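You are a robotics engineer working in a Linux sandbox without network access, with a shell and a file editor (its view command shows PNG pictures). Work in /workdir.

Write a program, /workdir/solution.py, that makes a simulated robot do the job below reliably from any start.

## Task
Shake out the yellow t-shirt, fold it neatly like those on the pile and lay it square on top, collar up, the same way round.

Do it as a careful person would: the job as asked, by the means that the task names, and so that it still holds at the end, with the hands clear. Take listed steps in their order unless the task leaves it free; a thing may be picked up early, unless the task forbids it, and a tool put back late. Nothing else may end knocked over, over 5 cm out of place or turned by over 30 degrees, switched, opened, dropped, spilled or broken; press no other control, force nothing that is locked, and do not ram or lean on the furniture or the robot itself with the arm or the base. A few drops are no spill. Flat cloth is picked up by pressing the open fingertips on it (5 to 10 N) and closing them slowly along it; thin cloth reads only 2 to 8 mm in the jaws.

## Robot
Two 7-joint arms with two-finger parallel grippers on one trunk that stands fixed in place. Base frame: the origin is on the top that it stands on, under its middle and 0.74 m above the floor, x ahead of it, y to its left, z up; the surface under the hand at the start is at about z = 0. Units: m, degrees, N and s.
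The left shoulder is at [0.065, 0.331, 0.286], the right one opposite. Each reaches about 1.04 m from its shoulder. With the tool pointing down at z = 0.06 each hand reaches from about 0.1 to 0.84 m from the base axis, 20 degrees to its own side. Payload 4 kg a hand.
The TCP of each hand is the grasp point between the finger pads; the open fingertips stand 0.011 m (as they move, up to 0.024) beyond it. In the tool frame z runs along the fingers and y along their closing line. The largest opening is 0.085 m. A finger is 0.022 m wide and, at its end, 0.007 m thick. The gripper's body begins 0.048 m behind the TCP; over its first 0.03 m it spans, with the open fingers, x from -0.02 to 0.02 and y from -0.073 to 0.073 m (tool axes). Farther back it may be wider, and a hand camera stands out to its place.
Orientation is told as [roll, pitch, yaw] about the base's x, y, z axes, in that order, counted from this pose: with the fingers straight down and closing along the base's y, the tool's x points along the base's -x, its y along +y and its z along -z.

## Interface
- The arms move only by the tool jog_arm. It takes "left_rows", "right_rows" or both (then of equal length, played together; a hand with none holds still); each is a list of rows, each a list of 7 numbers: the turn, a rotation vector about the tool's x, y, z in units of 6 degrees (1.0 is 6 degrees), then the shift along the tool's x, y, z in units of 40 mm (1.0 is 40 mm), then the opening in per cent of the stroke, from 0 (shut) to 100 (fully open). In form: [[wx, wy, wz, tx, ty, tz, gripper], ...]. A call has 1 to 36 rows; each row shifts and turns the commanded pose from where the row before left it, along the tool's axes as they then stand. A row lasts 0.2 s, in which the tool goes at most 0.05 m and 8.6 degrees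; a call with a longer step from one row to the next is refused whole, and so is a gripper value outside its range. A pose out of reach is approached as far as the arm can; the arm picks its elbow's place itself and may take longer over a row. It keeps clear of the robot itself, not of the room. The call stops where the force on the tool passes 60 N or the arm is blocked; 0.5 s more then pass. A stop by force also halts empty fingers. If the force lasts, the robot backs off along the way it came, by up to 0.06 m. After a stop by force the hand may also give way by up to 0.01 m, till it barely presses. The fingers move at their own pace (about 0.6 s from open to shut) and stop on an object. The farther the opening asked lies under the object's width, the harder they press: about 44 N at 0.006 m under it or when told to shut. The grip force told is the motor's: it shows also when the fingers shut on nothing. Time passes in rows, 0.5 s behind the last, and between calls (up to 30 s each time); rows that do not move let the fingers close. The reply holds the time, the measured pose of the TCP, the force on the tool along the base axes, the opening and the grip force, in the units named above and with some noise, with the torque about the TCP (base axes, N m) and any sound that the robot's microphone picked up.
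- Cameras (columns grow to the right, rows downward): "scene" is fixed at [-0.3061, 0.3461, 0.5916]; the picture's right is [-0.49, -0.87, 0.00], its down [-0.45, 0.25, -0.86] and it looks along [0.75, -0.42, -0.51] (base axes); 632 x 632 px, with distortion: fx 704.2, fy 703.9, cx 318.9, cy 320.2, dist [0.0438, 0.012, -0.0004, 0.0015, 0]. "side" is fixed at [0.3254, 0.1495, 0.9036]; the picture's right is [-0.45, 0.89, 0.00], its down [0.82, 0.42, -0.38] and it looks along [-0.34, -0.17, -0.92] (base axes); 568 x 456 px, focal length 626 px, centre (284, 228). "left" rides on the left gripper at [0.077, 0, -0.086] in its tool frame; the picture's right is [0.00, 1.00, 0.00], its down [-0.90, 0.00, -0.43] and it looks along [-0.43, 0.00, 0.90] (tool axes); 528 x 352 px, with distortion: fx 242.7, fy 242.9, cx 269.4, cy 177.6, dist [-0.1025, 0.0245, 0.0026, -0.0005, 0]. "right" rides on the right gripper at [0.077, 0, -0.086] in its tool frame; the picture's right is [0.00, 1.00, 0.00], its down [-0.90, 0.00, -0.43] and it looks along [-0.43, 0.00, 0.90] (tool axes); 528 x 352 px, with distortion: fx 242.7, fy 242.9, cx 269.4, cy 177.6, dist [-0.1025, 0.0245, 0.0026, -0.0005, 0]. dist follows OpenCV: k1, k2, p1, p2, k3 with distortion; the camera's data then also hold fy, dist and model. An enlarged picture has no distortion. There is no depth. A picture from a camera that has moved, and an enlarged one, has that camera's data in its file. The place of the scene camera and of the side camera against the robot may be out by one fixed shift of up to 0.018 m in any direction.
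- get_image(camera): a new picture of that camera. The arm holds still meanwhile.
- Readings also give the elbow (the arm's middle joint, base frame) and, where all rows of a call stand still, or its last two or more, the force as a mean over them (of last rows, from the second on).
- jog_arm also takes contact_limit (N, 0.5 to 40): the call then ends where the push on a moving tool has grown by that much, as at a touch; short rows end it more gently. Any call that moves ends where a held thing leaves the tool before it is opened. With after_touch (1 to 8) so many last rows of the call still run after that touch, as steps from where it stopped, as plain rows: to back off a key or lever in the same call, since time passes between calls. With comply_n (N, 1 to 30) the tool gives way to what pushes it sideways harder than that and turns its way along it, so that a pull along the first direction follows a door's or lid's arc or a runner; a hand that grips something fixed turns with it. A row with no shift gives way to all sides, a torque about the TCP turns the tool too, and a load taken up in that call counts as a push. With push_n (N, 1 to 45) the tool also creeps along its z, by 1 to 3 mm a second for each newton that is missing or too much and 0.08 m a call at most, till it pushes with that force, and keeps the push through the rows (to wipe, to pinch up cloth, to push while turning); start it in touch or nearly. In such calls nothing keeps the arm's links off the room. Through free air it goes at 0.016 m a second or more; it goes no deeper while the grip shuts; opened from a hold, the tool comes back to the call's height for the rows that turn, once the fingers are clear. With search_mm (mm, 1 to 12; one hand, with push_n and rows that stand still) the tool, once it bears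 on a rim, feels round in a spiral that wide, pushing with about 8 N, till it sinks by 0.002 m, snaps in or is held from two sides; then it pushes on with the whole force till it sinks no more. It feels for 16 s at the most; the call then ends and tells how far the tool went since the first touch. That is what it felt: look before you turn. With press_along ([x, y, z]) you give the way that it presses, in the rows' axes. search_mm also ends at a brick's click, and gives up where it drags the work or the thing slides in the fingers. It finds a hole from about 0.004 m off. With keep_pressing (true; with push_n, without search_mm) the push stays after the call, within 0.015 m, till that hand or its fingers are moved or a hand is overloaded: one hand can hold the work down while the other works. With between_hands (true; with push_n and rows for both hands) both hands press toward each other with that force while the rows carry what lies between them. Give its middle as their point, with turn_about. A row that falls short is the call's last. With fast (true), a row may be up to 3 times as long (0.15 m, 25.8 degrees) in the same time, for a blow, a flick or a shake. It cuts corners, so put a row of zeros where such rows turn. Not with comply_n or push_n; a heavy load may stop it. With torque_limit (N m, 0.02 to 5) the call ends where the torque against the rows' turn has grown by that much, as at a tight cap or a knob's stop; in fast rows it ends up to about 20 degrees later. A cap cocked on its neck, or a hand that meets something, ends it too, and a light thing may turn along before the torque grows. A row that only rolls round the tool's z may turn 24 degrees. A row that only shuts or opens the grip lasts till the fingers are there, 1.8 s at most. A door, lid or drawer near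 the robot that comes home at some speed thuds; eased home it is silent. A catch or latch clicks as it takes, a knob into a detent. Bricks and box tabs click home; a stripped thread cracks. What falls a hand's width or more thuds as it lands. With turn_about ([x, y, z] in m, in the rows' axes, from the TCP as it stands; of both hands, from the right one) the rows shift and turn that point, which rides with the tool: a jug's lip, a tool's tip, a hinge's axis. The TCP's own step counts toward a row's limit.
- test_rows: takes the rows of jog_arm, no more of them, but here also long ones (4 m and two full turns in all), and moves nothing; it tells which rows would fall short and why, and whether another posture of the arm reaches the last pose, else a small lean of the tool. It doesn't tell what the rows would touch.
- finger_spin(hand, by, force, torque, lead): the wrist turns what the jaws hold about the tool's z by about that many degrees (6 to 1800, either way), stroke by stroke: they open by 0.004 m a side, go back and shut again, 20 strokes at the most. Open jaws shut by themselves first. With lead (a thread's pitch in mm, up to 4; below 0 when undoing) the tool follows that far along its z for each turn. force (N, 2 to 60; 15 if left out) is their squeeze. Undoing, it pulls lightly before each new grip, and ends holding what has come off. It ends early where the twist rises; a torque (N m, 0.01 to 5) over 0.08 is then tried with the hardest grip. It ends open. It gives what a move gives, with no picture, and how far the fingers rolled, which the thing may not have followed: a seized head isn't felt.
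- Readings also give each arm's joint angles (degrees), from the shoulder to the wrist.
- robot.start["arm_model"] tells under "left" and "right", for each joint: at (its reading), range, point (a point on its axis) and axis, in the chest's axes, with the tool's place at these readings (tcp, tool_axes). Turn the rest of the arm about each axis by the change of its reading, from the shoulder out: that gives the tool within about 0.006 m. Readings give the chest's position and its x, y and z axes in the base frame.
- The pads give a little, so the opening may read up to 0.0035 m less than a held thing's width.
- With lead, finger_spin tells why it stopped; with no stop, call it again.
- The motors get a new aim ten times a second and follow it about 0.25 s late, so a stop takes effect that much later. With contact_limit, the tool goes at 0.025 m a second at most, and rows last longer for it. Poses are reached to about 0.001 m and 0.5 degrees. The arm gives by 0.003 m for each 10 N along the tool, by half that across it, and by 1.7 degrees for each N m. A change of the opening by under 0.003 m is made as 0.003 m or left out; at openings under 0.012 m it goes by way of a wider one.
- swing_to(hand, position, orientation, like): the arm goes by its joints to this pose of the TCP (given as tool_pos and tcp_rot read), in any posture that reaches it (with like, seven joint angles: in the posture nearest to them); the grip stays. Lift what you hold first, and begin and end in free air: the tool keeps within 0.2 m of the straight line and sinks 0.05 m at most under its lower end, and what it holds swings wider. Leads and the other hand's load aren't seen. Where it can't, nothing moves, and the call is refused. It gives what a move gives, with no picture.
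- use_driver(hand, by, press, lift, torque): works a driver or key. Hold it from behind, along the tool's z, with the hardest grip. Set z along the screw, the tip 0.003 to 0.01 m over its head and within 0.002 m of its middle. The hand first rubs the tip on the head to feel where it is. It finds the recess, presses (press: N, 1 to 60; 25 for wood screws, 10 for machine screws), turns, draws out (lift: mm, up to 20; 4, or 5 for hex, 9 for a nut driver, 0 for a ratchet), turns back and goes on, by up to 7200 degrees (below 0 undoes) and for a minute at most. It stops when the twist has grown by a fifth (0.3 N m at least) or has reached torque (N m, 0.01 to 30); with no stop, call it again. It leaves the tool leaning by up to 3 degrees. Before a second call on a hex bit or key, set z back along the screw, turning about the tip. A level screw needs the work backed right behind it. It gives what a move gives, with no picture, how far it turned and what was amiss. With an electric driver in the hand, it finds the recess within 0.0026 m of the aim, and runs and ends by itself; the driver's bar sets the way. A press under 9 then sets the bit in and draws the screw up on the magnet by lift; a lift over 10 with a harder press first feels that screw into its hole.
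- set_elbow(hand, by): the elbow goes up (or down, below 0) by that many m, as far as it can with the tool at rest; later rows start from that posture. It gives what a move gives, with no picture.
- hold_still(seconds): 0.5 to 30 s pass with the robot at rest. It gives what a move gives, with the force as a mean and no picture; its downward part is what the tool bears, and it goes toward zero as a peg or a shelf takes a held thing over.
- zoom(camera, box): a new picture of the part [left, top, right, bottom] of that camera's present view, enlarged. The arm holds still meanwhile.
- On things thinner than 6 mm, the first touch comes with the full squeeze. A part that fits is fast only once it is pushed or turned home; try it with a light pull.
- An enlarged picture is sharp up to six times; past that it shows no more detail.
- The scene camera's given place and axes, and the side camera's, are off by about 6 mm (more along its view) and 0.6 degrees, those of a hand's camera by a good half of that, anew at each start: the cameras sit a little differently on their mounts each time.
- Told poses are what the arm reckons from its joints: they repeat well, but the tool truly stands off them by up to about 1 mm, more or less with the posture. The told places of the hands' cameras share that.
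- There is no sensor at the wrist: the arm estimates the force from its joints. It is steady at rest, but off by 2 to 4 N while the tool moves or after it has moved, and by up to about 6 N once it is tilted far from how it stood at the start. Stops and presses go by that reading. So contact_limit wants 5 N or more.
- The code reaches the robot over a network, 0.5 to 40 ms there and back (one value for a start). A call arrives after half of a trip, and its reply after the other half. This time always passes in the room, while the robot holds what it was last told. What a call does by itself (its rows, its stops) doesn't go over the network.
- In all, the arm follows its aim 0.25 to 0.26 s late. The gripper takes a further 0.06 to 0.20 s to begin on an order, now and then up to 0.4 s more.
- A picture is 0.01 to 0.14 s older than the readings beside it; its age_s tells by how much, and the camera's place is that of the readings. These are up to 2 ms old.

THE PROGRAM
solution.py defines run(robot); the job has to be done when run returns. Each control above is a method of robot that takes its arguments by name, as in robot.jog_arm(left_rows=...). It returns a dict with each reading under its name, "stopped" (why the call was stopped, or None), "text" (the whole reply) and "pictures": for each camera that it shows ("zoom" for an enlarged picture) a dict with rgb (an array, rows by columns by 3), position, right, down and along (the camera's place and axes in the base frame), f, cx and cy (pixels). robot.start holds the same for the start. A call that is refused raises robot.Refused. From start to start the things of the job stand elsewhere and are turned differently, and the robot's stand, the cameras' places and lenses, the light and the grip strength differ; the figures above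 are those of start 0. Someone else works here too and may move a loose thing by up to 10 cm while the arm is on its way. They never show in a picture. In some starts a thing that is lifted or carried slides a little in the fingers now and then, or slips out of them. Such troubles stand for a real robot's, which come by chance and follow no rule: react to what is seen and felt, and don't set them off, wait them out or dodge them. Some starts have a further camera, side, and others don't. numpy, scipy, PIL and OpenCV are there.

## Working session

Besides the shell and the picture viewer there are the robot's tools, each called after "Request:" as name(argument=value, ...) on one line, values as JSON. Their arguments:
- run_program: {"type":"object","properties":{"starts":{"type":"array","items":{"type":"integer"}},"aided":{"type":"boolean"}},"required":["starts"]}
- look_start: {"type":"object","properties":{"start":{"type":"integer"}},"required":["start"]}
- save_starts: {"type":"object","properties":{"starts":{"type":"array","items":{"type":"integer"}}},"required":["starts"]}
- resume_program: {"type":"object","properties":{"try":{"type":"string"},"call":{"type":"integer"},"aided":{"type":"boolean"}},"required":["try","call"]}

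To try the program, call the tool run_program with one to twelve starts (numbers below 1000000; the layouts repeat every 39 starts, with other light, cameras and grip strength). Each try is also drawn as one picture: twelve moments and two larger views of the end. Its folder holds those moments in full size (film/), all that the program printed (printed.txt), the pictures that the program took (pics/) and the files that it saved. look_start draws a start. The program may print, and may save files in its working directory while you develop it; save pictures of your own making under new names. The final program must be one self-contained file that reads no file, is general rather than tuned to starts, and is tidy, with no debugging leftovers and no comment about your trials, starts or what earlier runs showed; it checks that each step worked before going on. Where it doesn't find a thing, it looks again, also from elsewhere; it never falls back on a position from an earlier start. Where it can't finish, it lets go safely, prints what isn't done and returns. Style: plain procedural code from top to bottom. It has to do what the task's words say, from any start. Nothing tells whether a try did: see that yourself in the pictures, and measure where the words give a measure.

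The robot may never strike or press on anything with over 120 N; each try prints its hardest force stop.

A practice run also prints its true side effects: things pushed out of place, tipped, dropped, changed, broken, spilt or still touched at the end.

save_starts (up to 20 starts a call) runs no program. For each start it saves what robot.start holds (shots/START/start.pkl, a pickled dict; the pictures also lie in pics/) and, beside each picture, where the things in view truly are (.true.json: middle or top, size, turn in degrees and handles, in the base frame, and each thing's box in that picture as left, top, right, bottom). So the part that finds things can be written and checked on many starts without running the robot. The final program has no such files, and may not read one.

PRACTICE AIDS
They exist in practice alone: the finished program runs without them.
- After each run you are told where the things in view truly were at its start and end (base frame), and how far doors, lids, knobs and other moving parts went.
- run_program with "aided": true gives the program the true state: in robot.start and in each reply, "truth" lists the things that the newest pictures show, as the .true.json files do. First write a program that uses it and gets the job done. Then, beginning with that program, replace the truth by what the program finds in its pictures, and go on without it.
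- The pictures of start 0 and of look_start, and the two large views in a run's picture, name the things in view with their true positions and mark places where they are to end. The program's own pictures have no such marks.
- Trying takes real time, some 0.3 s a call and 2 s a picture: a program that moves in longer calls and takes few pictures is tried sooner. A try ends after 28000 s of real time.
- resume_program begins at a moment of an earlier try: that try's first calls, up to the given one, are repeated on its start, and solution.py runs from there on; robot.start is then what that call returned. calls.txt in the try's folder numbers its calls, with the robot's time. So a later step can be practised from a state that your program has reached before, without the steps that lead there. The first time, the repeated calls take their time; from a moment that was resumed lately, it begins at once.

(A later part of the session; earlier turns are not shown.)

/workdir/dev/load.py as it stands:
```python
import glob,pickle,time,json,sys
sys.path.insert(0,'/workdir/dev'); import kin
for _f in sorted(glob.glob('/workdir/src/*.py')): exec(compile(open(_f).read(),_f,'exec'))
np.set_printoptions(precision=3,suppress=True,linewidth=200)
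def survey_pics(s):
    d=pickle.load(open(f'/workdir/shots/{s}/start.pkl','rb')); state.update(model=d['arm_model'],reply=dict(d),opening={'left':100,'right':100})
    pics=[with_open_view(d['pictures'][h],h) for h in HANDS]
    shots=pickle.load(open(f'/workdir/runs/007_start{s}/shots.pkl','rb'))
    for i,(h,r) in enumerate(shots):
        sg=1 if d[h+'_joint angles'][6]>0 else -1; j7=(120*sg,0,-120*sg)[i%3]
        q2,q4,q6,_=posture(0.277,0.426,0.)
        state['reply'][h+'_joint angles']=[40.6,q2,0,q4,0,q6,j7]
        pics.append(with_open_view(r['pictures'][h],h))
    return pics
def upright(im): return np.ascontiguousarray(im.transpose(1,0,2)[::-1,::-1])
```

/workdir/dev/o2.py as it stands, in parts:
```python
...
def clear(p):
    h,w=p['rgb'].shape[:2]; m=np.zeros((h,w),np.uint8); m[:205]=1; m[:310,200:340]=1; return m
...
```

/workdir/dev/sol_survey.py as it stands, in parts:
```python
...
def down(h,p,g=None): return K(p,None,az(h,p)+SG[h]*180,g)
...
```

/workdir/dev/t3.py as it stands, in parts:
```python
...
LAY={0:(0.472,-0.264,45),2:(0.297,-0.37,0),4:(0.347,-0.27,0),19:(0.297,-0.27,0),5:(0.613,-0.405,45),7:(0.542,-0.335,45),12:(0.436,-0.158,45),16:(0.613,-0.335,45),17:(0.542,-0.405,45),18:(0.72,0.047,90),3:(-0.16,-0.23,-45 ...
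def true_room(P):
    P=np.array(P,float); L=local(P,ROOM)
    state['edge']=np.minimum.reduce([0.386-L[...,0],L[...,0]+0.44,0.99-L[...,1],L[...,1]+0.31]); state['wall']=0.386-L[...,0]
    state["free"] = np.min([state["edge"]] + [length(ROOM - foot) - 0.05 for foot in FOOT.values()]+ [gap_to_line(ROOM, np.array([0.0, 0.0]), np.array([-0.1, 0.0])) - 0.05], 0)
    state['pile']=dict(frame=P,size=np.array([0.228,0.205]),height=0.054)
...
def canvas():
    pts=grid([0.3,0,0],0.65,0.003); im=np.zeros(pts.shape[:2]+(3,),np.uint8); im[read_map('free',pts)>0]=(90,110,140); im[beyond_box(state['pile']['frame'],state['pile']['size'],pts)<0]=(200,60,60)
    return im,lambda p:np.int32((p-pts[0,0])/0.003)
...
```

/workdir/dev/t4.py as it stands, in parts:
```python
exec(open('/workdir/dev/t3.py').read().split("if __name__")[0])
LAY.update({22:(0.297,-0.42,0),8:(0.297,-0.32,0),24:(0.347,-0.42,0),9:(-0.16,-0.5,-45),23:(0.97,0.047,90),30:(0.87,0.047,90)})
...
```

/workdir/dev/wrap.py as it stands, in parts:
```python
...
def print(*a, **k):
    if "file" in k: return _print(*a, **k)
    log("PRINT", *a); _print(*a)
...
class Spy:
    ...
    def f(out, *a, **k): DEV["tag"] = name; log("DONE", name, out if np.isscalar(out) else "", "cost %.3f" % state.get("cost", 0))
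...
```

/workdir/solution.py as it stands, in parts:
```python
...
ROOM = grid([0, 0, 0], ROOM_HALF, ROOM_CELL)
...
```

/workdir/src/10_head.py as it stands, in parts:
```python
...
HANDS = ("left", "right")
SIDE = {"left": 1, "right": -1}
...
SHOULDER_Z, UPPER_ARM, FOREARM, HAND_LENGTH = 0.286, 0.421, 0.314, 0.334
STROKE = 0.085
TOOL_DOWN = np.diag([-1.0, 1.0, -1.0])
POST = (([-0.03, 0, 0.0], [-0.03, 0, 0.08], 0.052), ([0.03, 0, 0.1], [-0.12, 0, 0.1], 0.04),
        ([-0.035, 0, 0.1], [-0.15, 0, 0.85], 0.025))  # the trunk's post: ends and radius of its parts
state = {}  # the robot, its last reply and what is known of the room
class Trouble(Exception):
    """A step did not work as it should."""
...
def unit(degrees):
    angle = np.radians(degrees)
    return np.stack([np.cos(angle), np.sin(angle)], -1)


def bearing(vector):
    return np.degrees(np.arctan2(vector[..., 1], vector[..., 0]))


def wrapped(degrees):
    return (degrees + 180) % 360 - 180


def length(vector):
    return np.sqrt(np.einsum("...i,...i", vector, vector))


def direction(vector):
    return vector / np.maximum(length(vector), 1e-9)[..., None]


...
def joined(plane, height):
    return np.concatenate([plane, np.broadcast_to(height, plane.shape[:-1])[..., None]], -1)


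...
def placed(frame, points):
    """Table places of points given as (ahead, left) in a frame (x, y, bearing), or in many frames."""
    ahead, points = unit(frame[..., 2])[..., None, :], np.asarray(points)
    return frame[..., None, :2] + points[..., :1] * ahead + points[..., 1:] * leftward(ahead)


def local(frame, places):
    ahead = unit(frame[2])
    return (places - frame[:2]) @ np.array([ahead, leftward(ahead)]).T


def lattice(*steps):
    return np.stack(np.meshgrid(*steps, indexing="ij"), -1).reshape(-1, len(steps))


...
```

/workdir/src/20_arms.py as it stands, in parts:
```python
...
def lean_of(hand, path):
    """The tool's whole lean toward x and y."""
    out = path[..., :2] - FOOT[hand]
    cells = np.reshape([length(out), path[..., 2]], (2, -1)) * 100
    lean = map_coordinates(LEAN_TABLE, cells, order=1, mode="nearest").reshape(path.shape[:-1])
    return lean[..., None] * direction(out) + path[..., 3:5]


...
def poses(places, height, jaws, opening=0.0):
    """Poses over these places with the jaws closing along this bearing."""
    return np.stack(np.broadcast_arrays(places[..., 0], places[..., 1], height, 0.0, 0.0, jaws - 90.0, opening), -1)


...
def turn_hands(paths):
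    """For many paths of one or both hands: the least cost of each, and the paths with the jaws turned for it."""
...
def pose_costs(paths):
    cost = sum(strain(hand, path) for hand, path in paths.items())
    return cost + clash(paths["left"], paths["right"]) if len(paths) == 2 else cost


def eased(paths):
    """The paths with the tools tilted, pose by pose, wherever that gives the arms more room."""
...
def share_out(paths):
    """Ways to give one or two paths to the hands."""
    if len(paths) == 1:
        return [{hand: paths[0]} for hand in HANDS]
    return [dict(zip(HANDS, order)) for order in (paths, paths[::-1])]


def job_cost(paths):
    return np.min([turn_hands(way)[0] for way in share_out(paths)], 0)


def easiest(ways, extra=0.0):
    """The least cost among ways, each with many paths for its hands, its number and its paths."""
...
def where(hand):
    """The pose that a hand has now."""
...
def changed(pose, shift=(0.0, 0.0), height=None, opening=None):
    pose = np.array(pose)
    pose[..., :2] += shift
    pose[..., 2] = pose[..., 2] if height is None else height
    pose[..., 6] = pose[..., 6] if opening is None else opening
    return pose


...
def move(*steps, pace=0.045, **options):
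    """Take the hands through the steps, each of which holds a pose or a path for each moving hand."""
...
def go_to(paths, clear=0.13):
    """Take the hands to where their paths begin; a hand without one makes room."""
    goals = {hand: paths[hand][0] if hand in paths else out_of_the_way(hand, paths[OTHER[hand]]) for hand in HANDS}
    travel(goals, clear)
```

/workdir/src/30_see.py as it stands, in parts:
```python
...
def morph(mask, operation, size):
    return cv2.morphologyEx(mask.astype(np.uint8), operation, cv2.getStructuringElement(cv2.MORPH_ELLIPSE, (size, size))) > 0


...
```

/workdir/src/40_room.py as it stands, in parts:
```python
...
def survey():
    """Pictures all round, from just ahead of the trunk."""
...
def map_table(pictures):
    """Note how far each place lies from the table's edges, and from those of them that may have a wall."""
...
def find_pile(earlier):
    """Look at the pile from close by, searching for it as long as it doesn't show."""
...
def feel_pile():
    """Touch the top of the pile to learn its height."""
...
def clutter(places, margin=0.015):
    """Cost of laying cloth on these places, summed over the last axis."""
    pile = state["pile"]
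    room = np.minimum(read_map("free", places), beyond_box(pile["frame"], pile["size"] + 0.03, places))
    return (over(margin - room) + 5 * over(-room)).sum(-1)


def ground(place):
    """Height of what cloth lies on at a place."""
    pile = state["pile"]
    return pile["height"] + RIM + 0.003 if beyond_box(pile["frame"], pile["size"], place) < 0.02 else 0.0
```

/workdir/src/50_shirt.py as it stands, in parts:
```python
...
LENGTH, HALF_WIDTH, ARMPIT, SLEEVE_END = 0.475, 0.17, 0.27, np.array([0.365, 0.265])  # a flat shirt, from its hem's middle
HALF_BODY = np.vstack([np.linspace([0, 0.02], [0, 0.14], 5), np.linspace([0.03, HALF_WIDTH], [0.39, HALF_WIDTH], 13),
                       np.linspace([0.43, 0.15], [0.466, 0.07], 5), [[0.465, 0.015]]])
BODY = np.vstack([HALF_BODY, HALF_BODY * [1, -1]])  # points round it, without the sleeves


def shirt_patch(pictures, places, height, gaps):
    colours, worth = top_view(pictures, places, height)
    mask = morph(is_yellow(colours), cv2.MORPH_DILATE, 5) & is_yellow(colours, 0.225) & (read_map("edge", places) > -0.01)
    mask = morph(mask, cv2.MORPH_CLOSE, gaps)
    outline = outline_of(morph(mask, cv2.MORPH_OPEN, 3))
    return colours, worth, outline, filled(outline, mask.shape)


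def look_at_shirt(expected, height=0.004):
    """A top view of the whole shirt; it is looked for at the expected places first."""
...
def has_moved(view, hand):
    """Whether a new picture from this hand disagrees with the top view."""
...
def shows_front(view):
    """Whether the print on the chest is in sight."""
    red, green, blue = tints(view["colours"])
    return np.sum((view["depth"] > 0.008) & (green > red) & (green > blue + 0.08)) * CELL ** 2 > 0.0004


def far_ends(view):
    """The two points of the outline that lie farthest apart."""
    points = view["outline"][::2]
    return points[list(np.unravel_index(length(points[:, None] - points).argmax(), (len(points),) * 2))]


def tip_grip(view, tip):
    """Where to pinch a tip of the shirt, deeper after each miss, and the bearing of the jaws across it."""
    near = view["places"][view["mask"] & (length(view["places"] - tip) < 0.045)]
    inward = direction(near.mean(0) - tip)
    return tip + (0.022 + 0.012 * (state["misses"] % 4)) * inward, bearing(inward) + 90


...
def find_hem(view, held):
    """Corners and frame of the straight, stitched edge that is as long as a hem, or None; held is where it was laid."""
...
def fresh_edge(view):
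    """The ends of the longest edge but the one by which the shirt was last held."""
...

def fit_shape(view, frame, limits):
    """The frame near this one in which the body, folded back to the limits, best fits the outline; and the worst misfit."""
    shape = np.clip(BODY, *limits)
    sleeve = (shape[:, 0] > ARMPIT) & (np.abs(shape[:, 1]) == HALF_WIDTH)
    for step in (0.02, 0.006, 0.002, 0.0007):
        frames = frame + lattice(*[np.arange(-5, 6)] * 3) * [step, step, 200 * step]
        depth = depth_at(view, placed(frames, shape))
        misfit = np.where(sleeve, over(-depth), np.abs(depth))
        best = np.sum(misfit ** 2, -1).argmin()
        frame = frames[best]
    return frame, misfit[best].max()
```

View /workdir/v/a.png

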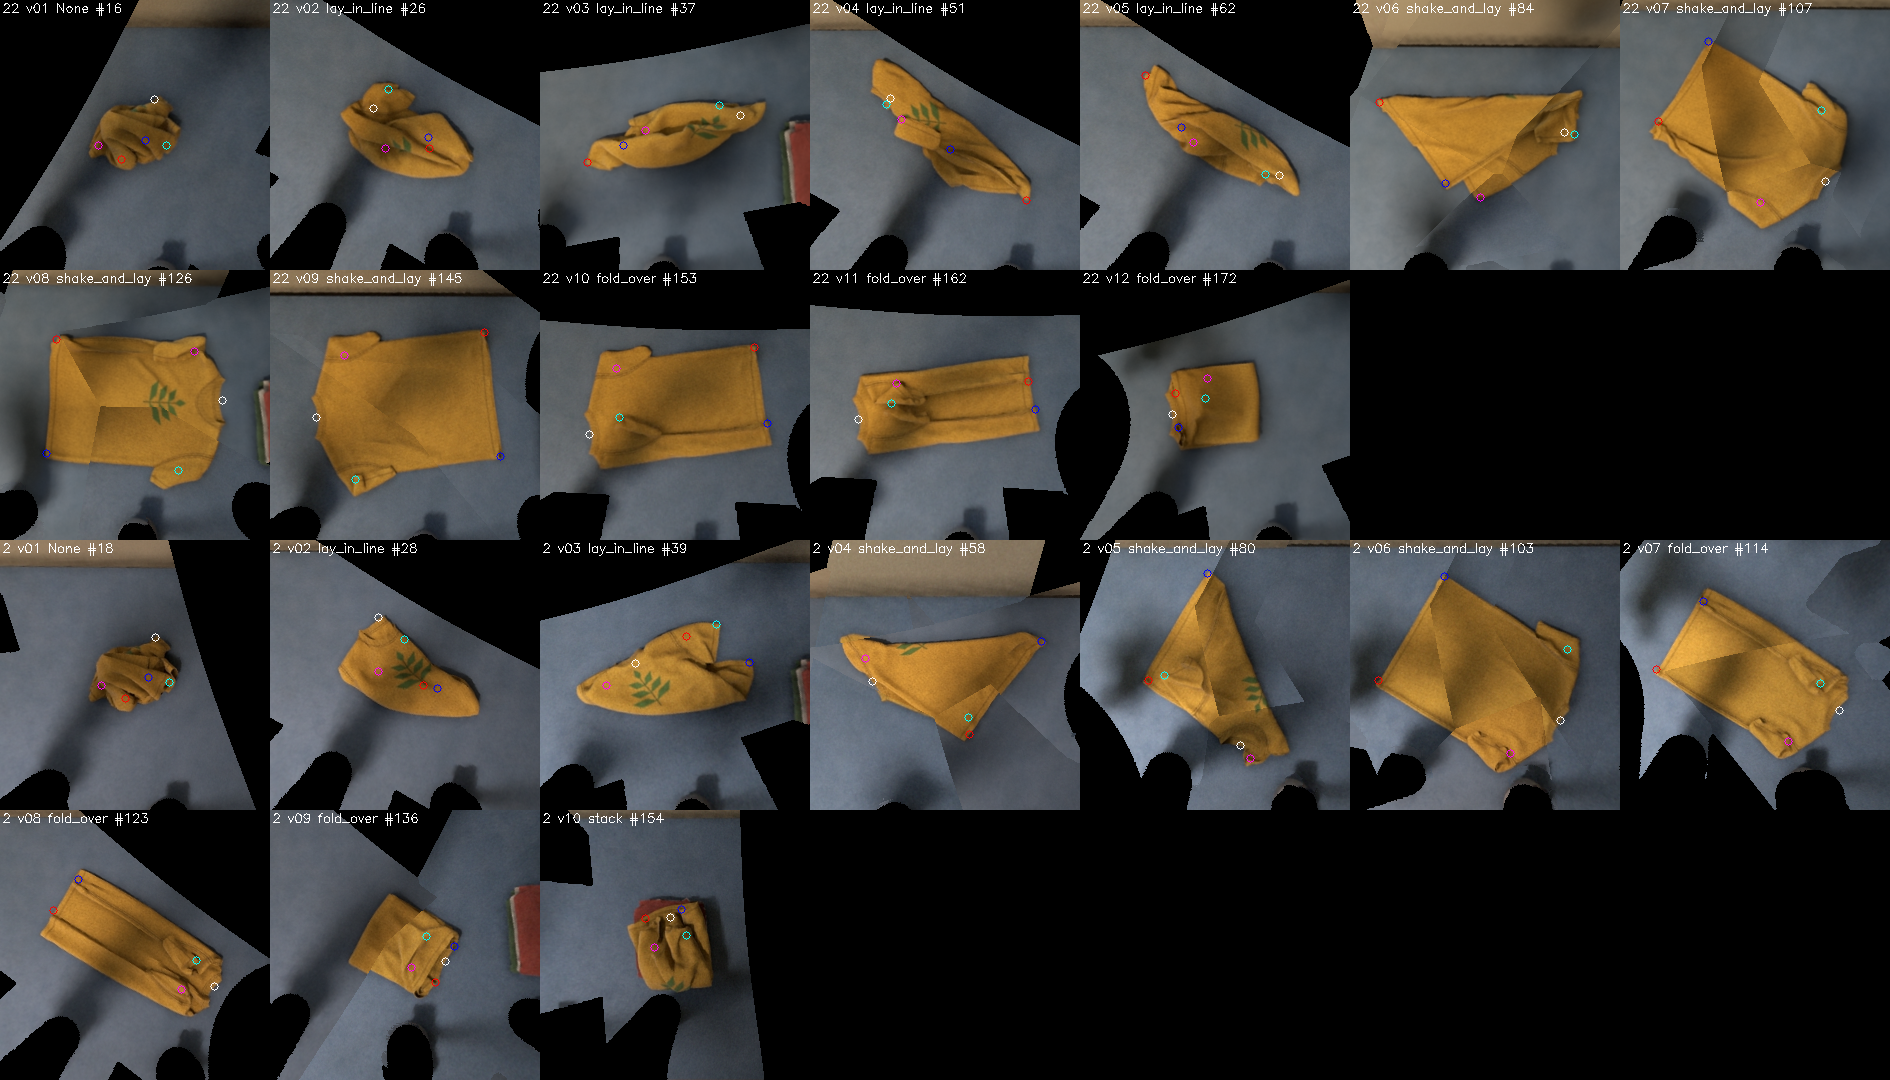

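```bash
cd /workdir; mkdir -p old; cp src/60_handle.py src/70_fold.py old/
cat > src/60_handle.py <<'EOF'
# ---------------------------------------------------------------- taking and leaving cloth

BITE, SWEEP, DRAG = 0.03, 0.035, 0.08  # grip inside an edge; stroke on letting go; how far laid cloth is drawn taut
ONE_LAYER = 0.002


def holds(hand, least=0.0008):
    return state["opening"][hand] == 0 and state["reply"][hand + "_grip_width"] > least


def check_hold(hands, least=0.0008):
    if not all(holds(hand, least) for hand in hands):
        raise Trouble("the cloth is not in the fingers")


def within_reach(paths):
    if pose_costs(paths).max() > 0.25:
        raise Trouble("the arms have no room for the next step")
    return paths


def pinch(paths, opening, outward=(0.0, 0.0), view=None):
    """Pinch the cloth where the paths begin. With outward, the inner finger stays and the outer one sweeps in."""
    def stage(above, gap):
        half, stages = gap / 200 * STROKE, {}
        for hand, (pose, *_) in paths.items():
            dip = np.abs(unit(pose[5] + np.array([90, 0])) @ np.radians(lean_of(hand, pose))) @ [0.7 * half, 0.008]
            stages[hand] = changed(pose, np.multiply(outward, half), pose[2] + above + dip, gap)
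        return stages

    go_to({hand: np.vstack([stage(0.12, opening)[hand], path]) for hand, path in paths.items()})
    if view is not None and has_moved(view, next(iter(paths))):
        raise Trouble("the shirt has been moved")
    closing = [stage(-0.001 + 0.0002 * (n % 2), gap) for n, gap in enumerate(np.linspace(opening, 0, 6)[1:])]
    move(stage(0.008, opening), stage(-0.001, opening), stage(-0.0012, opening), *closing, stage(-0.0005, 0))
    if not all(holds(hand, 0.0008 if view is None else ONE_LAYER) for hand in paths):
        state["misses"] += 1
        move(*[stage(0.002, gap) for gap in np.linspace(0, opening, 4)[1:]], stage(0.003, opening), stage(0.12, opening))
        raise Trouble("the fingers did not get hold of the cloth")
    state["misses"] = 0


def release(hands, onward, opening=50.0):
    """Open while going on a little, so that the inner finger strokes the held edge flat, and rise."""
    now = {hand: where(hand) for hand in hands}
    move(*[{hand: changed(now[hand], share * np.array(onward), opening=gap) for hand in hands}
           for share, gap in ((0.05, opening / 2), (0.25, opening), (0.5, opening), (0.75, opening), (1, opening))],
         {hand: changed(now[hand], onward, now[hand][2] + 0.1, opening) for hand in hands})


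def shake(hands, stroke):
    now = {hand: where(hand) for hand in hands}
    move(*[{hand: now[hand] + np.r_[np.multiply(stroke, way), 0, 0, 0, 0] for hand in hands} for way in (1, -1, 1, -1, 0, 0, 0)],
         pace=0.14, fast=True)
    check_hold(hands)


def open_up(hand):
    now = where(hand)
    move(*[{hand: changed(now, height=now[2] + 0.002 * n, opening=60)} for n in range(1, 5)],
         {hand: changed(now, height=max(now[2] + 0.01, 0.18), opening=60)})


def let_go():
    """Put down whatever is still held and take the hands up."""
    aloft = [hand for hand in HANDS if holds(hand) and where(hand)[2] > 0.1]
    for hand in HANDS:
        if hand not in aloft[:1]:
            open_up(hand)
    if aloft:
        lay_in_line(aloft[0])


# ---------------------------------------------------------------- spreading the shirt out

def free_frames(footprint, most):
    """Frames in which a footprint has the most room on the table, and what each costs."""
    spots = ROOM[::2, ::2].reshape(-1, 2)
    spots = spots[(clutter(spots[:, None]) == 0) & (length(spots - [0.2, 0]) < 0.6)]
    frames = joined(spots[:, None].repeat(36, 1), np.arange(-180.0, 180.0, 10.0)).reshape(-1, 3)
    cost = clutter(placed(frames, footprint))
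    good = np.flatnonzero(cost <= np.sort(cost)[min(most // 3, len(cost) - 1)] + 0.02)
    good = np.random.default_rng(len(state["holds"])).permutation(good)[:most]
    return frames[good], cost[good]


def lay_in_line(hand):
    """Hang the shirt from one hand, shake it and lay it down in a line, so that its lowest tip lies clear."""
    frames, cost = free_frames(lattice(np.arange(-0.04, 0.56, 0.07), [-0.08, 0, 0.08]), 900)
    places = placed(frames, [[0.55, 0], [0.64, 0], [0.58, 0], [0.32, 0], [0, 0], [-SWEEP, 0]])
    paths = poses(places, np.array([0.62, 0.6, 0.5, 0.25, 0.025, 0.025]), frames[:, 2:])
    ends = [poses(places[:, n:n + 1], 0.0, frames[:, 2:] + 90) for n in (0, 4)]
    _, number, paths = easiest([{hand: paths}], cost + job_cost(ends))
    frame, path = frames[number], paths[hand]
    state["holds"].append("tip")
    move({hand: changed(where(hand), height=max(where(hand)[2], 0.25))})
    go_to({hand: path}, 0.35)
    state["laid"], state["expected"] = frame, placed(frame, lattice(np.arange(-0.05, 0.56, 0.04), np.linspace(-0.1, 0.1, 5)))
    shake([hand], (0, 0, 0.05))
    move({hand: path[1:-1]})
    release([hand], -SWEEP * unit(frame[2]))


def take_tip(view):
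    """Pinch an end of the shirt, as far as can be from where it was last held; tell with which hand."""
    away = length(view["outline"] - (view["outline"].mean(0) if state["laid"] is None else state["laid"][:2]))
    numbers = np.arange(away.argmax() % 12, len(away), 12)
    grips = [tip_grip(view, tip) for tip in view["outline"][numbers]]
    paths = np.array([[poses(place, ground(place), jaws + turn)] for place, jaws in grips for turn in (0, -30, 30)])
    paths = within_reach(easiest(share_out([paths]), (np.array([0, 0.01, 0.01]) - away[numbers, None]).ravel())[2])
    pinch(paths, 50)
    return next(iter(paths))


def across_of(vector):
    """Bearing from the right hand to the left one, counted so that the arms don't cross between two of them."""
    return (bearing(vector) + 90) % 360 - 90


def laying(frames, left, right, side, gap, hang):
    """Paths that lift two grips, pass the place for shaking and lay the shirt down in each of the frames.

    The left hand ends on this side of the frames, the hands this far apart; the shirt hangs down this far.
    """
    middle, before, apart = (left[0] + right[0]) / 2, across_of(left[0] - right[0]), length(left[0] - right[0])
    ahead = np.array([hang / 2, hang + DRAG, hang + DRAG - 0.04, hang - 0.08, hang / 2, 0, -SWEEP])
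    heights = np.array([0, 0.14, 0.34, hang + 0.1, hang + 0.04, hang - 0.04, hang - 0.08, hang / 2, 0.012, 0.012])
    lay, share = placed(frames, np.c_[ahead + BITE, 0 * ahead]), np.r_[0, 0, 0.5, np.ones(7)]
    middles = np.concatenate([middle + share[:3, None] * (lay[:, :1] - middle), lay], 1)
    turn = share * (across_of(unit(frames[:, 2:] + 90 * side)) - before)
    halves = unit(before + turn) * np.r_[apart, [min(apart, gap) - 0.025] * 2, [gap] * 7][:, None] / 2
    return {hand: poses(middles + SIDE[hand] * halves, heights + np.r_[[ground(place)] * 2, np.zeros(8)], jaws + turn)
            for hand, (place, jaws) in zip(HANDS, (left, right))}


def spaced(paths, gap):
    """The paths of both hands, this far apart."""
    across = (paths["left"] - paths["right"])[:, :2]
    return {hand: changed(path, SIDE[hand] * (gap * direction(across) - across) / 2) for hand, path in paths.items()}


def stretch():
    """Draw the hands apart until the cloth is taut; tell how far apart they may then be."""
    across = direction((where("left") - where("right"))[:2])
    move({hand: changed(where(hand), SIDE[hand] * 0.09 * across) for hand in HANDS}, contact_limit=5)
    check_hold(HANDS)
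    return length((where("left") - where("right"))[:2]) - 0.012


def shake_and_lay(paths, frame):
    """Lift what the hands hold, stretch it, shake it out and lay it down in the frame."""
    slack, planned = length(paths["left"][2:4, :2] - paths["right"][2:4, :2])
    move({hand: path[1:4] for hand, path in spaced(paths, slack).items()})
    paths = eased(spaced({hand: path[3:] for hand, path in paths.items()}, min(stretch(), planned + 0.05)))
    move({hand: path[0] for hand, path in paths.items()})
    shake(HANDS, np.r_[0.04 * unit(frame[2]), 0.02])
    move({hand: path[1:-1] for hand, path in paths.items()})
    check_hold(HANDS)
    release(HANDS, -SWEEP * unit(frame[2]))
    state["laid"] = frame


def lay_by_tips(view, tips):
    """Shake the shirt out by two points of its outline and lay it down."""
    grips = [tip_grip(view, tip) for tip in tips]
    gap = min(length(grips[0][0] - grips[1][0]) + 0.05, 0.52)
    footprint = np.vstack([lattice([0, 0.1], np.linspace(-gap / 2, gap / 2, 7)), lattice([0.2, 0.3, 0.38], [-0.15, 0, 0.15])])
    frames, cost = free_frames(footprint, 500)
    cost = 0.5 * cost + job_cost([poses(placed(frames, [[0.33, side * 0.16]]), 0.0, frames[:, 2:]) for side in (1, -1)])
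    ways = [laying(frames, *order, side, gap, 0.38) for order in (grips, grips[::-1]) for side in (1, -1)]
    _, number, paths = easiest(ways, cost)
    pinch(within_reach(paths), 50)
    state["holds"].append("tips")
    state["expected"] = placed(frames[number], lattice(np.arange(-0.02, 0.42, 0.04), np.linspace(-0.27, 0.27, 13)))
    shake_and_lay(paths, frames[number])


def lay_by_hem(view, corners, hem):
    """Shake the shirt out by the corners of its hem and lay it on its front, where it can be folded."""
    deeper = 0.006 * (state["misses"] % 3)
    grips = [(placed(np.r_[corner, hem[2]], [[BITE + deeper, -side * (0.02 + deeper)]])[0], hem[2])
             for corner, side in zip(corners, (1, -1))]
    frames, cost = state["flat places"]
    side = -1 if shows_front(view) else 1
    ways = [laying(frames, *grips[::order], side * order, 0.3, LENGTH - BITE) for order in (1, -1)]
    _, number, paths = easiest(ways, cost)
    pinch(within_reach(paths), 50, -unit(hem[2]), view)
    state["holds"].append("hem")
    state["expected"] = placed(frames[number], lattice(np.arange(-0.02, LENGTH + 0.04, 0.04), np.linspace(-0.27, 0.27, 13)))
    shake_and_lay(paths, frames[number])


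def lies_flat(view, hem):
    """The shirt's frame if it lies flat with both sleeves out, else None."""
    frame, misfit = fit_shape(view, hem, FLAT)
    outline = local(frame, view["outline"])
    sleeves = outline[outline[:, 0] > ARMPIT - 0.05, 1]
    allowed = min(0.012 + 0.001 * state["holds"].count("hem"), 0.02)
    return frame if misfit < allowed and min(sleeves.max(), -sleeves.min()) > HALF_WIDTH + 0.015 else None


def spread_out():
    """Hang and lay the shirt until it has been shaken and lies flat on its front; give its view and frame."""
    done, failures = state["holds"], 0
    while state["reply"]["t"] < TIME_LIMIT and failures < 8:
        view = look_at_shirt(state["expected"])
        hem = find_hem(view, state["laid"][:2] if done[-1] == "hem" else None) if done else None
        flat = None if hem is None else lies_flat(view, hem[1])
        if flat is not None and not shows_front(view):
            return view, flat
        short = length(np.subtract(*far_ends(view))) < 0.46 and done[-3:] != ["tip"] * 3
        try:
            if not done or failures > 1 or flat is None and "tip" not in done[-6:]:
                lay_in_line(take_tip(view))
            elif hem is not None and (flat is not None or done[-2:] != ["hem"] * 2):
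                lay_by_hem(view, *hem)
            elif hem is not None:
                lay_by_tips(view, sleeve_ends(view, hem[1]))
            elif done[-1] == "tip" and short:
                lay_in_line(take_tip(view))
            else:
                lay_by_tips(view, far_ends(view) if done[-1] == "tip" else fresh_edge(view))
            failures = 0
        except Trouble as trouble:
            print("trying again:", trouble)
            failures += 1
            let_go()
    raise Trouble("the shirt could not be spread out")


EOF
cat > src/70_fold.py <<'EOF'
# ---------------------------------------------------------------- folding

SHOULDERS = 0.459  # where the hem comes to lie
PARCEL_BITE, PARCEL_DROP, PARCEL_SWEEP, PARCEL_GRIPS, PARCEL_DRAG = 0.04, 0.018, 0.04, 0.08, 0.015


def leaning_apart(paths):
    """Tilt two hands that work close together so that their wrists stand farther apart than their fingers."""
    apart = paths[0][..., :2] - paths[1][..., :2]
    for path, sign in zip(paths, (-1, 1)):
        path[..., 3:5] += sign * 7 * direction(apart) * (length(apart) < 0.22)[..., None]
    return paths


def folding(frames, starts, ends, layers, shares=np.linspace(0, 1, 9)):
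    """For each grip a path over an arc from its start to its end, both given in the frames."""
    paths = []
    for start, end in zip(starts, ends):
        places = placed(frames, start + (1 - np.cos(np.pi * shares))[:, None] / 2 * (end - start))
        heights = 0.4 * length(end - start) * np.sin(np.pi * shares) + layers * shares
        paths.append(poses(places, heights, frames[:, 2:] + bearing(end - start)))
    return leaning_apart(paths)


def side_fold(points, side, bite=BITE):
    """Starts and ends of the grips inside two points of the outline that turn one side in."""
    starts = np.array(points) - [0, side * bite]
    return starts, starts * [1, -1] + [0, side * state["pile"]["size"][1]]


def hem_fold(hem, right, left, bite=BITE):
    """Starts and ends of the grips that bring the hem up to the shoulders."""
    starts = np.array([[hem + bite, left - 0.02], [hem + bite, right + 0.02]])
    return starts, starts * [-1, 1] + [hem + SHOULDERS, 0]


def carrying(frames, hang, parcel):
    """Ways to lift a parcel of this length by grips beside the frames and to lay it on the pile the other way up."""
    pile, arc = state["pile"], np.radians([90, 70, 50, 30, 0])
    top = pile["height"] + RIM
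    ahead = np.r_[-PARCEL_DRAG, hang * np.cos(arc) - PARCEL_DRAG * np.sin(arc), hang + PARCEL_SWEEP] - parcel / 2
    heights = np.r_[0, 0.08, hang, [top + hang + 0.04] * 4, top + np.maximum(hang * np.sin(arc), PARCEL_DROP), top + PARCEL_DROP]
    lift, lay = placed(frames, [[0, 0], [-0.02, 0], [-hang / 2, 0]]), placed(pile["frame"], np.c_[ahead, 0 * ahead])
    share = np.r_[0, 0, 0, 0.25, 0.5, 0.75, np.ones(7)]
    between = lift[:, -1:] + share[3:6, None] * (lay[0] - lift[:, -1:])
    middles, ways = np.concatenate([lift, between, np.broadcast_to(lay, (len(frames), 7, 2))], 1), []
    for more in (0, 360, -360):
        jaws = frames[:, 2:] + share * (wrapped(pile["frame"][2] - frames[:, 2:] - 180) + more)
        ways += share_out(leaning_apart([poses(middles + side * PARCEL_GRIPS * unit(jaws + 90), heights, jaws) for side in (1, -1)]))
    return ways


def flat_places():
    """Frames in which the flat shirt has room and both hands can fold it and carry it off, and what each costs."""
    body = lattice(np.linspace(-0.02, LENGTH, 8), np.linspace(-HALF_WIDTH, HALF_WIDTH, 6))
    frames, cost = free_frames(np.vstack([body, lattice([0.26, 0.35], [-0.24, 0.24]), [[LENGTH + 0.04, 0]]]), 1500)
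    half = state["pile"]["size"][1] / 2
    folds = [side_fold([[0.022, side * HALF_WIDTH], SLEEVE_END * [1, side]], side) for side in (1, -1)]
    for starts, ends in folds + [hem_fold(0.0, -half, half)]:
        cost = cost + 2 * job_cost(folding(frames, starts, ends, 0.0, np.array([0.0, 1.0])))
    best = np.argsort(cost)[:500]
    grips = joined(placed(frames[best], [[SHOULDERS - PARCEL_BITE, 0]])[:, 0], frames[best, 2])
    carry = np.min([turn_hands(way)[0] for way in carrying(grips, SHOULDERS / 2 - PARCEL_BITE, SHOULDERS / 2)], 0)
    return frames[best], cost[best] + 0.4 * carry


def fold_over(view, frame, starts, ends, layers):
    paths = within_reach(easiest(share_out(folding(frame[None], starts, ends, layers)))[2])
    onward = direction(np.subtract(*placed(frame, [ends[0], starts[0]])))
    pinch(paths, 52, -onward, view)
    move({hand: path[1:] for hand, path in paths.items()}, pace=0.035)
    check_hold(HANDS)
    release(HANDS, SWEEP * onward)


def fold_side(view, frame, side):
    outline = local(frame, view["outline"])
    hem, sleeve = (max(outline[np.abs(outline[:, 0] - at) < within], key=lambda point: side * point[1])
                   for at, within in ((0.03, 0.015), (SLEEVE_END[0], 0.08)))
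    fold_over(view, frame, *side_fold([[0.022, hem[1]], sleeve], side, BITE + 0.006 * (state["misses"] % 3)), 0.014)


def fold_hem(view, frame):
    outline = local(frame, view["outline"])
    lower = outline[outline[:, 0] < 0.06]
    hem = np.median(lower[np.abs(lower[:, 1]) < 0.09, 0])
    fold_over(view, frame, *hem_fold(hem, lower[:, 1].min(), lower[:, 1].max(), BITE + 0.006 * (state["misses"] % 3)), 0.022)


def fold(view, frame):
    """Fold both sides and then the lower half onto the shirt's back; give the parcel's view and frame."""
    half = state["pile"]["size"][1] / 2
    shapes = [FLAT, [[0, -1], [1, half]], [[0, -half], [1, half]], [[SHOULDERS / 2, -half], [1, half]]]
    made = 0
    for _ in range(8):
        try:
            fold_side(view, frame, 1 - 2 * made) if made < 2 else fold_hem(view, frame)
        except Trouble as trouble:
            print("trying again:", trouble)
            let_go()
        view = look_at_shirt(state["expected"], 0.008 + 0.002 * made)
        (before, before_misfit), (after, misfit) = (fit_shape(view, frame, shape) for shape in shapes[made:made + 2])
        if min(misfit, before_misfit) > 0.026:
            break
        frame, made = (after, made + 1) if misfit < before_misfit else (before, made)
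        if made == 3:
            return view, frame
    raise Trouble("a fold went wrong")


# ---------------------------------------------------------------- onto the pile

def stack(view, frame):
    """Carry the parcel onto the pile."""
    find_pile([])
    (near, right), (far, left) = sides_of(view, frame)
    outline = local(frame, view["outline"]) - [0, (left + right) / 2]
    edge = min(outline[np.abs(outline[:, 1] - side * PARCEL_GRIPS) < 0.008, 0].max() for side in (1, -1))
    grips = np.r_[placed(frame, [[edge - PARCEL_BITE, (left + right) / 2]])[0], frame[2]]
    paths = within_reach(easiest(carrying(grips[None], edge - PARCEL_BITE - near, far - near))[2])
    pinch(paths, 65, unit(frame[2]), view)
    move({hand: path[1:7] for hand, path in paths.items()}, pace=0.035)
    check_hold(HANDS)
    state["expected"] = ROOM[length(ROOM - state["pile"]["frame"][:2]) < 0.17]
    move({hand: path[7:-1] for hand, path in paths.items()}, pace=0.025)
    release(HANDS, PARCEL_SWEEP * unit(state["pile"]["frame"][2]))


def check_stack():
    """Make sure that the shirt lies square on the pile with its collar up."""
    pile = state["pile"]
    view = look_at_shirt(state["expected"], pile["height"] + 0.015)
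    sides, outline = sides_of(view, pile["frame"]), local(pile["frame"], view["outline"])
    size = sides[1] - sides[0]
    if max(np.abs(sides - [[-0.5], [0.5]] * pile["size"]).max(), np.abs(size - pile["size"]).max()) > 0.022:
        raise Trouble("the shirt does not lie square on the pile")
    if np.max([sides[0] - outline.min(0), outline.max(0) - sides[1]]) > 0.018:
        raise Trouble("a part of the shirt sticks out")
    if not shows_front(view):
        raise Trouble("the front of the shirt is not on top")


def run(robot):
    state.update(robot=robot, reply=robot.start, model=robot.start["arm_model"], opening=dict.fromkeys(HANDS, 100.0),
                 holds=[], laid=None, misses=0)
    pictures = survey()
    map_table(pictures)
    find_pile(pictures)
    feel_pile()
    find_pile([])
    state["flat places"] = flat_places()
    state["expected"] = ROOM[morph(shirt_patch(pictures, ROOM, 0.03, 3)[3], cv2.MORPH_DILATE, 7)]
    while state["reply"]["t"] < TIME_LIMIT:
        try:
            stack(*fold(*spread_out()))
            check_stack()
            return
        except Trouble as trouble:
            print("starting over:", trouble)
            let_go()
EOF
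python3 - <<'EOF'
import re
p='/workdir/src/50_shirt.py'; s=open(p).read()
s=s.replace('''BODY = np.vstack([HALF_BODY, HALF_BODY * [1, -1]])  # points round it, without the sleeves
''','''BODY = np.vstack([HALF_BODY, HALF_BODY * [1, -1]])  # points round it, without the sleeves
FLAT = [[0, -1], [1, 1]]  # the least and the most that it may reach ahead and to the left
''')
s=s.replace('''def fit_shape(view, frame, limits):''','''def sleeve_ends(view, hem):
    """The points of the outline that lie farthest out to both sides, away from the hem."""
    return view["outline"][(view["outline"] @ unit(hem[2] + np.array([60, -60])).T).argmax(0)]


def sides_of(view, frame):
    """Where the near and right, and the far and left side of a folded shirt run in a frame."""
    outline = local(frame, view["outline"])
    share = (outline - (outline.min(0) + outline.max(0)) / 2) / np.ptp(outline, axis=0)
    facing = np.c_[-share, share].argmax(1)
    return np.reshape([np.median(outline[facing == side, side % 2]) for side in range(4)], (2, 2))


def fit_shape(view, frame, limits):''')
open(p,'w').write(s)
p='/workdir/src/10_head.py'; s=open(p).read()
s=s.replace('''STROKE = 0.085
''','''STROKE = 0.085
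TIME_LIMIT = 2400  # seconds after which nothing new is begun
''')
open(p,'w').write(s)
EOF
cat dev/t3.py | head -30
```

```text
# planner on true layouts
exec(open('/workdir/dev/load.py').read())
LAY={0:(0.472,-0.264,45),2:(0.297,-0.37,0),4:(0.347,-0.27,0),19:(0.297,-0.27,0),5:(0.613,-0.405,45),7:(0.542,-0.335,45),12:(0.436,-0.158,45),16:(0.613,-0.335,45),17:(0.542,-0.405,45),18:(0.72,0.047,90),3:(-0.16,-0.23,-45),27:(-0.28,-0.04,-90)}
def true_room(P):
    P=np.array(P,float); L=local(P,ROOM)
    state['edge']=np.minimum.reduce([0.386-L[...,0],L[...,0]+0.44,0.99-L[...,1],L[...,1]+0.31]); state['wall']=0.386-L[...,0]
    state["free"] = np.min([state["edge"]] + [length(ROOM - foot) - 0.05 for foot in FOOT.values()]+ [gap_to_line(ROOM, np.array([0.0, 0.0]), np.array([-0.1, 0.0])) - 0.05], 0)
    state['pile']=dict(frame=P,size=np.array([0.228,0.205]),height=0.054)
SHAPE=np.array([[0,.17],[.25,.17],[.24,.21],[.32,.26],[.39,.16],[.43,.06],[.43,-.06],[.39,-.16],[.32,-.26],[.24,-.21],[.25,-.17],[0,-.17]])
def canvas():
    pts=grid([0.3,0,0],0.65,0.003); im=np.zeros(pts.shape[:2]+(3,),np.uint8); im[read_map('free',pts)>0]=(90,110,140); im[beyond_box(state['pile']['frame'],state['pile']['size'],pts)<0]=(200,60,60)
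    return im,lambda p:np.int32((p-pts[0,0])/0.003)
if __name__=='__main__':
  ims=[]
  for s,P in LAY.items():
    true_room(P); t=time.time(); frames,cost=flat_places(); t1=time.time()-t
    im,px=canvas(); out=[]
    for side,col in ((1,(255,255,0)),(-1,(0,255,0))):
        ac=across_of(unit(frames[:,2]+90*side))
        w=laying(frames,[(np.array([0.35,0.15]),0.),(np.array([0.35,-0.15]),0.)],ac,0.3,0.41)
        w={h:p[:,3:] for h,p in w.items()}
        c,n,paths=easiest([w],cost); out.append((round(c,3),round(cost[n],3),frames[n]))
        cv2.polylines(im,[px(placed(frames[n],SHAPE))],True,col,1)
    print(s,len(frames),'best fold cost',cost[0].round(3),frames[0],out,round(t1,1),round(time.time()-t,1))
    im=upright(im); cv2.putText(im,str(s),(5,25),0,0.8,(255,255,255),2); ims.append(im)
  cv2.imwrite('v/a.png',np.vstack([np.hstack(ims[i:i+4]) for i in (0,4,8)])[:,:,::-1])
```

```bash
cd /workdir; cat > dev/t5.py <<'EOF'
exec(open('/workdir/dev/t3.py').read().split("if __name__")[0])
LAY.update({22:(0.297,-0.42,0),8:(0.297,-0.32,0),24:(0.347,-0.42,0),9:(-0.16,-0.5,-45),23:(0.97,0.047,90),30:(0.87,0.047,90)})
SHAPE=np.array([[0,.17],[.27,.17],[.28,.22],[.365,.265],[.43,.16],[.475,.05],[.475,-.05],[.43,-.16],[.365,-.265],[.28,-.22],[.27,-.17],[0,-.17]])
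state['holds']=[]; ims=[]
for s,P in LAY.items():
    if len(sys.argv)>1 and str(s) not in sys.argv[1:]: continue
    true_room(P); state['pile']['size']=np.array([0.232,0.213]); t=time.time(); frames,cost=flat_places(); t1=time.time()-t
    im,px=canvas()
    for side,col in ((1,(255,255,0)),(-1,(0,255,0))):
        grips=[(np.array([0.35,0.15]),0.),(np.array([0.35,-0.15]),0.)]
        ways=[laying(frames,*grips[::o],side*o,0.3,LENGTH-BITE) for o in (1,-1)]
        c,n,paths=easiest(ways,cost); f=frames[n]; out=[pose_costs(paths).max()]
        half=0.1065
        for (a,b),lay in [(side_fold([[0.022, sd * HALF_WIDTH], SLEEVE_END * [1, sd]], sd),0.014) for sd in (1,-1)]+[(hem_fold(0,-half,half),0.022)]:
            out.append(pose_costs(easiest(share_out(folding(f[None],a,b,lay)))[2]).max())
        g=np.r_[placed(f,[[SHOULDERS-0.04,0]])[0],f[2]]
        pc=pose_costs(easiest(carrying(g[None],0.19,0.24))[2])
        print(s,f,'clutter %.2f'%clutter(placed(f,SHAPE)),'lay/folds',np.round(out,2),'carry',pc.round(2),'%.0f %.0f'%(t1,time.time()-t))
        cv2.polylines(im,[px(placed(f,SHAPE))],True,col,1)
    im=upright(im); cv2.putText(im,str(s),(5,25),0,0.8,(255,255,255),2); ims.append(cv2.resize(im,(320,320),interpolation=cv2.INTER_AREA))
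while len(ims)%6: ims.append(ims[0]*0)
cv2.imwrite('v/a.png',np.vstack([np.hstack(ims[i:i+6]) for i in range(0,len(ims),6)])[:,:,::-1])
EOF
python3 dev/t5.py
```

```text
0 [  0.105   0.245 -60.   ] clutter 0.00 lay/folds [0.02 0.01 0.08 0.05] carry [0.02 0.01 0.01 0.01 0.01 0.   0.   0.   0.   0.01 0.01 0.01 0.01] 2 4
0 [   0.545    0.045 -170.   ] clutter 0.00 lay/folds [0.25 0.01 0.11 0.01] carry [0.07 0.01 0.01 0.01 0.01 0.01 0.   0.   0.   0.01 0.01 0.01 0.01] 2 5
2 [  0.405  -0.175 100.   ] clutter 0.00 lay/folds [0.01 0.01 0.01 0.01] carry [0.01 0.01 0.01 0.01 0.01 0.01 0.1  0.1  0.07 0.05 0.03 0.02 0.01] 3 4
2 [   0.465    0.305 -120.   ] clutter 0.00 lay/folds [0.01 0.01 0.01 0.01] carry [0.01 0.01 0.01 0.01 0.01 0.01 0.02 0.02 0.01 0.   0.01 0.01 0.01] 3 5
4 [ 0.285 -0.055 70.   ] clutter 0.00 lay/folds [0.02 0.02 0.01 0.01] carry [0.02 0.06 0.16 0.01 0.01 0.01 0.07 0.07 0.04 0.01 0.01 0.01 0.01] 3 4
4 [   0.465    0.365 -110.   ] clutter 0.00 lay/folds [0.   0.   0.   0.05] carry [0.01 0.01 0.01 0.01 0.01 0.01 0.01 0.01 0.01 0.01 0.01 0.01 0.01] 3 6
19 [ 0.125  0.045 40.   ] clutter 0.00 lay/folds [0.02 0.01 0.01 0.06] carry [0.04 0.04 0.16 0.01 0.01 0.01 0.09 0.09 0.06 0.03 0.02 0.01 0.01] 3 4
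19 [   0.445    0.385 -110.   ] clutter 0.00 lay/folds [0.   0.01 0.   0.03] carry [0.01 0.01 0.01 0.01 0.01 0.01 0.01 0.01 0.01 0.01 0.01 0.01 0.01] 3 6
5 [  0.265   0.145 -60.   ] clutter 0.00 lay/folds [0.01 0.01 0.04 0.01] carry [0.02 0.01 0.28 0.01 0.   0.   0.   0.   0.   0.   0.   0.   0.  ] 3 4
5 [   0.585    0.005 -150.   ] clutter 0.00 lay/folds [0.04 0.   0.01 0.01] carry [0.01 0.01 0.01 0.01 0.   0.   0.   0.   0.   0.   0.   0.   0.  ] 3 6
7 [  0.205   0.225 -60.   ] clutter 0.00 lay/folds [0.01 0.01 0.05 0.01] carry [0.02 0.01 0.01 0.01 0.01 0.   0.   0.   0.   0.   0.   0.   0.01] 3 4
7 [   0.505    0.125 -140.   ] clutter 0.03 lay/folds [0.12 0.07 0.02 0.02] carry [0.02 0.01 0.01 0.01 0.01 0.   0.   0.   0.   0.   0.   0.   0.01] 3 5
12 [ -0.015   0.485 -60.   ] clutter 0.11 lay/folds [0.02 0.02 0.23 0.17] carry [0.03 0.01 0.01 0.01 0.01 0.01 0.01 0.01 0.01 0.01 0.01 0.01 0.01] 3 4
12 [ -0.015   0.485 -60.   ] clutter 0.11 lay/folds [0.55 0.02 0.23 0.17] carry [0.03 0.01 0.01 0.01 0.01 0.01 0.01 0.01 0.01 0.01 0.01 0.01 0.01] 3 5
16 [  0.265   0.225 -70.   ] clutter 0.00 lay/folds [0.02 0.01 0.03 0.01] carry [0.01 0.01 0.01 0.01 0.01 0.   0.   0.   0.   0.   0.   0.   0.  ] 3 4
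16 [   0.545    0.125 -140.   ] clutter 0.00 lay/folds [0.01 0.   0.01 0.01] carry [0.01 0.01 0.01 0.01 0.01 0.   0.   0.   0.   0.   0.   0.   0.  ] 3 6
17 [  0.225   0.185 -80.   ] clutter 0.00 lay/folds [0.05 0.01 0.06 0.01] carry [0.06 0.01 0.01 0.01 0.01 0.   0.   0.   0.   0.   0.   0.   0.  ] 3 4
17 [   0.565   -0.055 -160.   ] clutter 0.00 lay/folds [0.15 0.   0.01 0.01] carry [0.07 0.01 0.01 0.01 0.01 0.   0.   0.   0.   0.   0.   0.   0.  ] 3 5
18 [   0.405    0.205 -100.   ] clutter 0.00 lay/folds [0.2  0.   0.01 0.01] carry [0.04 0.   0.   0.   0.   0.01 0.04 0.04 0.01 0.01 0.   0.   0.  ] 3 4
18 [  0.505  -0.235 120.   ] clutter 0.00 lay/folds [0.05 0.02 0.   0.01] carry [0.03 0.02 0.05 0.01 0.01 0.01 0.01 0.01 0.03 0.04 0.06 0.07 0.08] 3 5
3 [ 0.125  0.025 40.   ] clutter 0.00 lay/folds [0.2  0.01 0.01 0.05] carry [0.01 0.01 0.01 0.01 0.01 0.11 0.1  0.1  0.08 0.06 0.04 0.03 0.35] 3 4
3 [   0.385    0.405 -110.   ] clutter 0.00 lay/folds [0.01 0.01 0.01 0.04] carry [0.03 0.01 0.04 0.02 0.02 0.02 0.1  0.1  0.08 0.06 0.04 0.03 0.35] 3 5
27 [ 0.205 -0.235 60.   ] clutter 0.00 lay/folds [0.06 0.05 0.01 0.01] carry [0.02 0.   0.01 0.01 0.01 0.01 0.   0.   0.01 0.01 0.01 0.01 0.01] 3 4
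27 [  0.525  -0.195 130.   ] clutter 0.00 lay/folds [0.16 0.01 0.01 0.01] carry [0.06 0.   0.   0.01 0.09 0.01 0.02 0.02 0.01 0.01 0.01 0.01 0.  ] 3 6
22 [  0.405  -0.215 100.   ] clutter 0.00 lay/folds [0.01 0.02 0.01 0.01] carry [0.01 0.01 0.01 0.01 0.01 0.01 0.14 0.14 0.07 0.05 0.04 0.03 0.02] 3 4
22 [   0.445    0.305 -120.   ] clutter 0.00 lay/folds [0.   0.   0.01 0.01] carry [0.01 0.01 0.01 0.01 0.01 0.01 0.05 0.05 0.01 0.   0.01 0.01 0.01] 3 6
8 [ 0.325 -0.155 90.   ] clutter 0.00 lay/folds [0.01 0.03 0.01 0.01] carry [0.03 0.01 0.01 0.01 0.01 0.01 0.1  0.1  0.06 0.04 0.02 0.01 0.01] 3 4
8 [   0.465    0.305 -120.   ] clutter 0.00 lay/folds [0.01 0.01 0.01 0.01] carry [0.01 0.01 0.01 0.01 0.01 0.01 0.02 0.02 0.01 0.01 0.01 0.01 0.01] 3 6
24 [  0.405   0.245 -90.   ] clutter 0.00 lay/folds [0.   0.01 0.01 0.01] carry [0.01 0.01 0.01 0.01 0.01 0.01 0.01 0.01 0.01 0.01 0.01 0.01 0.01] 3 4
24 [   0.525    0.225 -130.   ] clutter 0.00 lay/folds [0.01 0.01 0.   0.01] carry [0.01 0.01 0.01 0.01 0.01 0.01 0.01 0.01 0.01 0.01 0.01 0.01 0.01] 3 5
9 [  0.185   0.225 -60.   ] clutter 0.00 lay/folds [0.01 0.01 0.06 0.02] carry [0.02 0.01 0.01 0.01 0.22 0.01 0.04 0.03 0.01 0.01 0.01 0.01 0.01] 3 4
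9 [   0.565    0.025 -150.   ] clutter 0.00 lay/folds [0.09 0.01 0.01 0.01] carry [0.02 0.01 0.01 0.01 0.19 0.01 0.04 0.03 0.01 0.01 0.01 0.01 0.01] 3 6
23 [  0.185   0.025 -10.   ] clutter 0.00 lay/folds [0.01 0.01 0.   0.01] carry [0.01 0.01 0.01 0.01 0.01 0.01 0.1  0.1  0.05 0.02 0.03 0.03 0.02] 3 4
23 [   0.625    0.105 -150.   ] clutter 0.00 lay/folds [0.04 0.01 0.   0.01] carry [0.01 0.01 0.01 0.01 0.01 0.   0.01 0.02 0.02 0.06 0.11 0.18 0.23] 3 6
30 [  0.185   0.025 -10.   ] clutter 0.00 lay/folds [0.01 0.01 0.   0.01] carry [0.01 0.01 0.01 0.01 0.01 0.01 0.01 0.01 0.01 0.01 0.01 0.01 0.01] 3 4
30 [   0.625    0.105 -150.   ] clutter 0.00 lay/folds [0.04 0.01 0.   0.01] carry [0.01 0.01 0.01 0.01 0.01 0.01 0.01 0.01 0.01 0.01 0.01 0.01 0.01] 3 6
```

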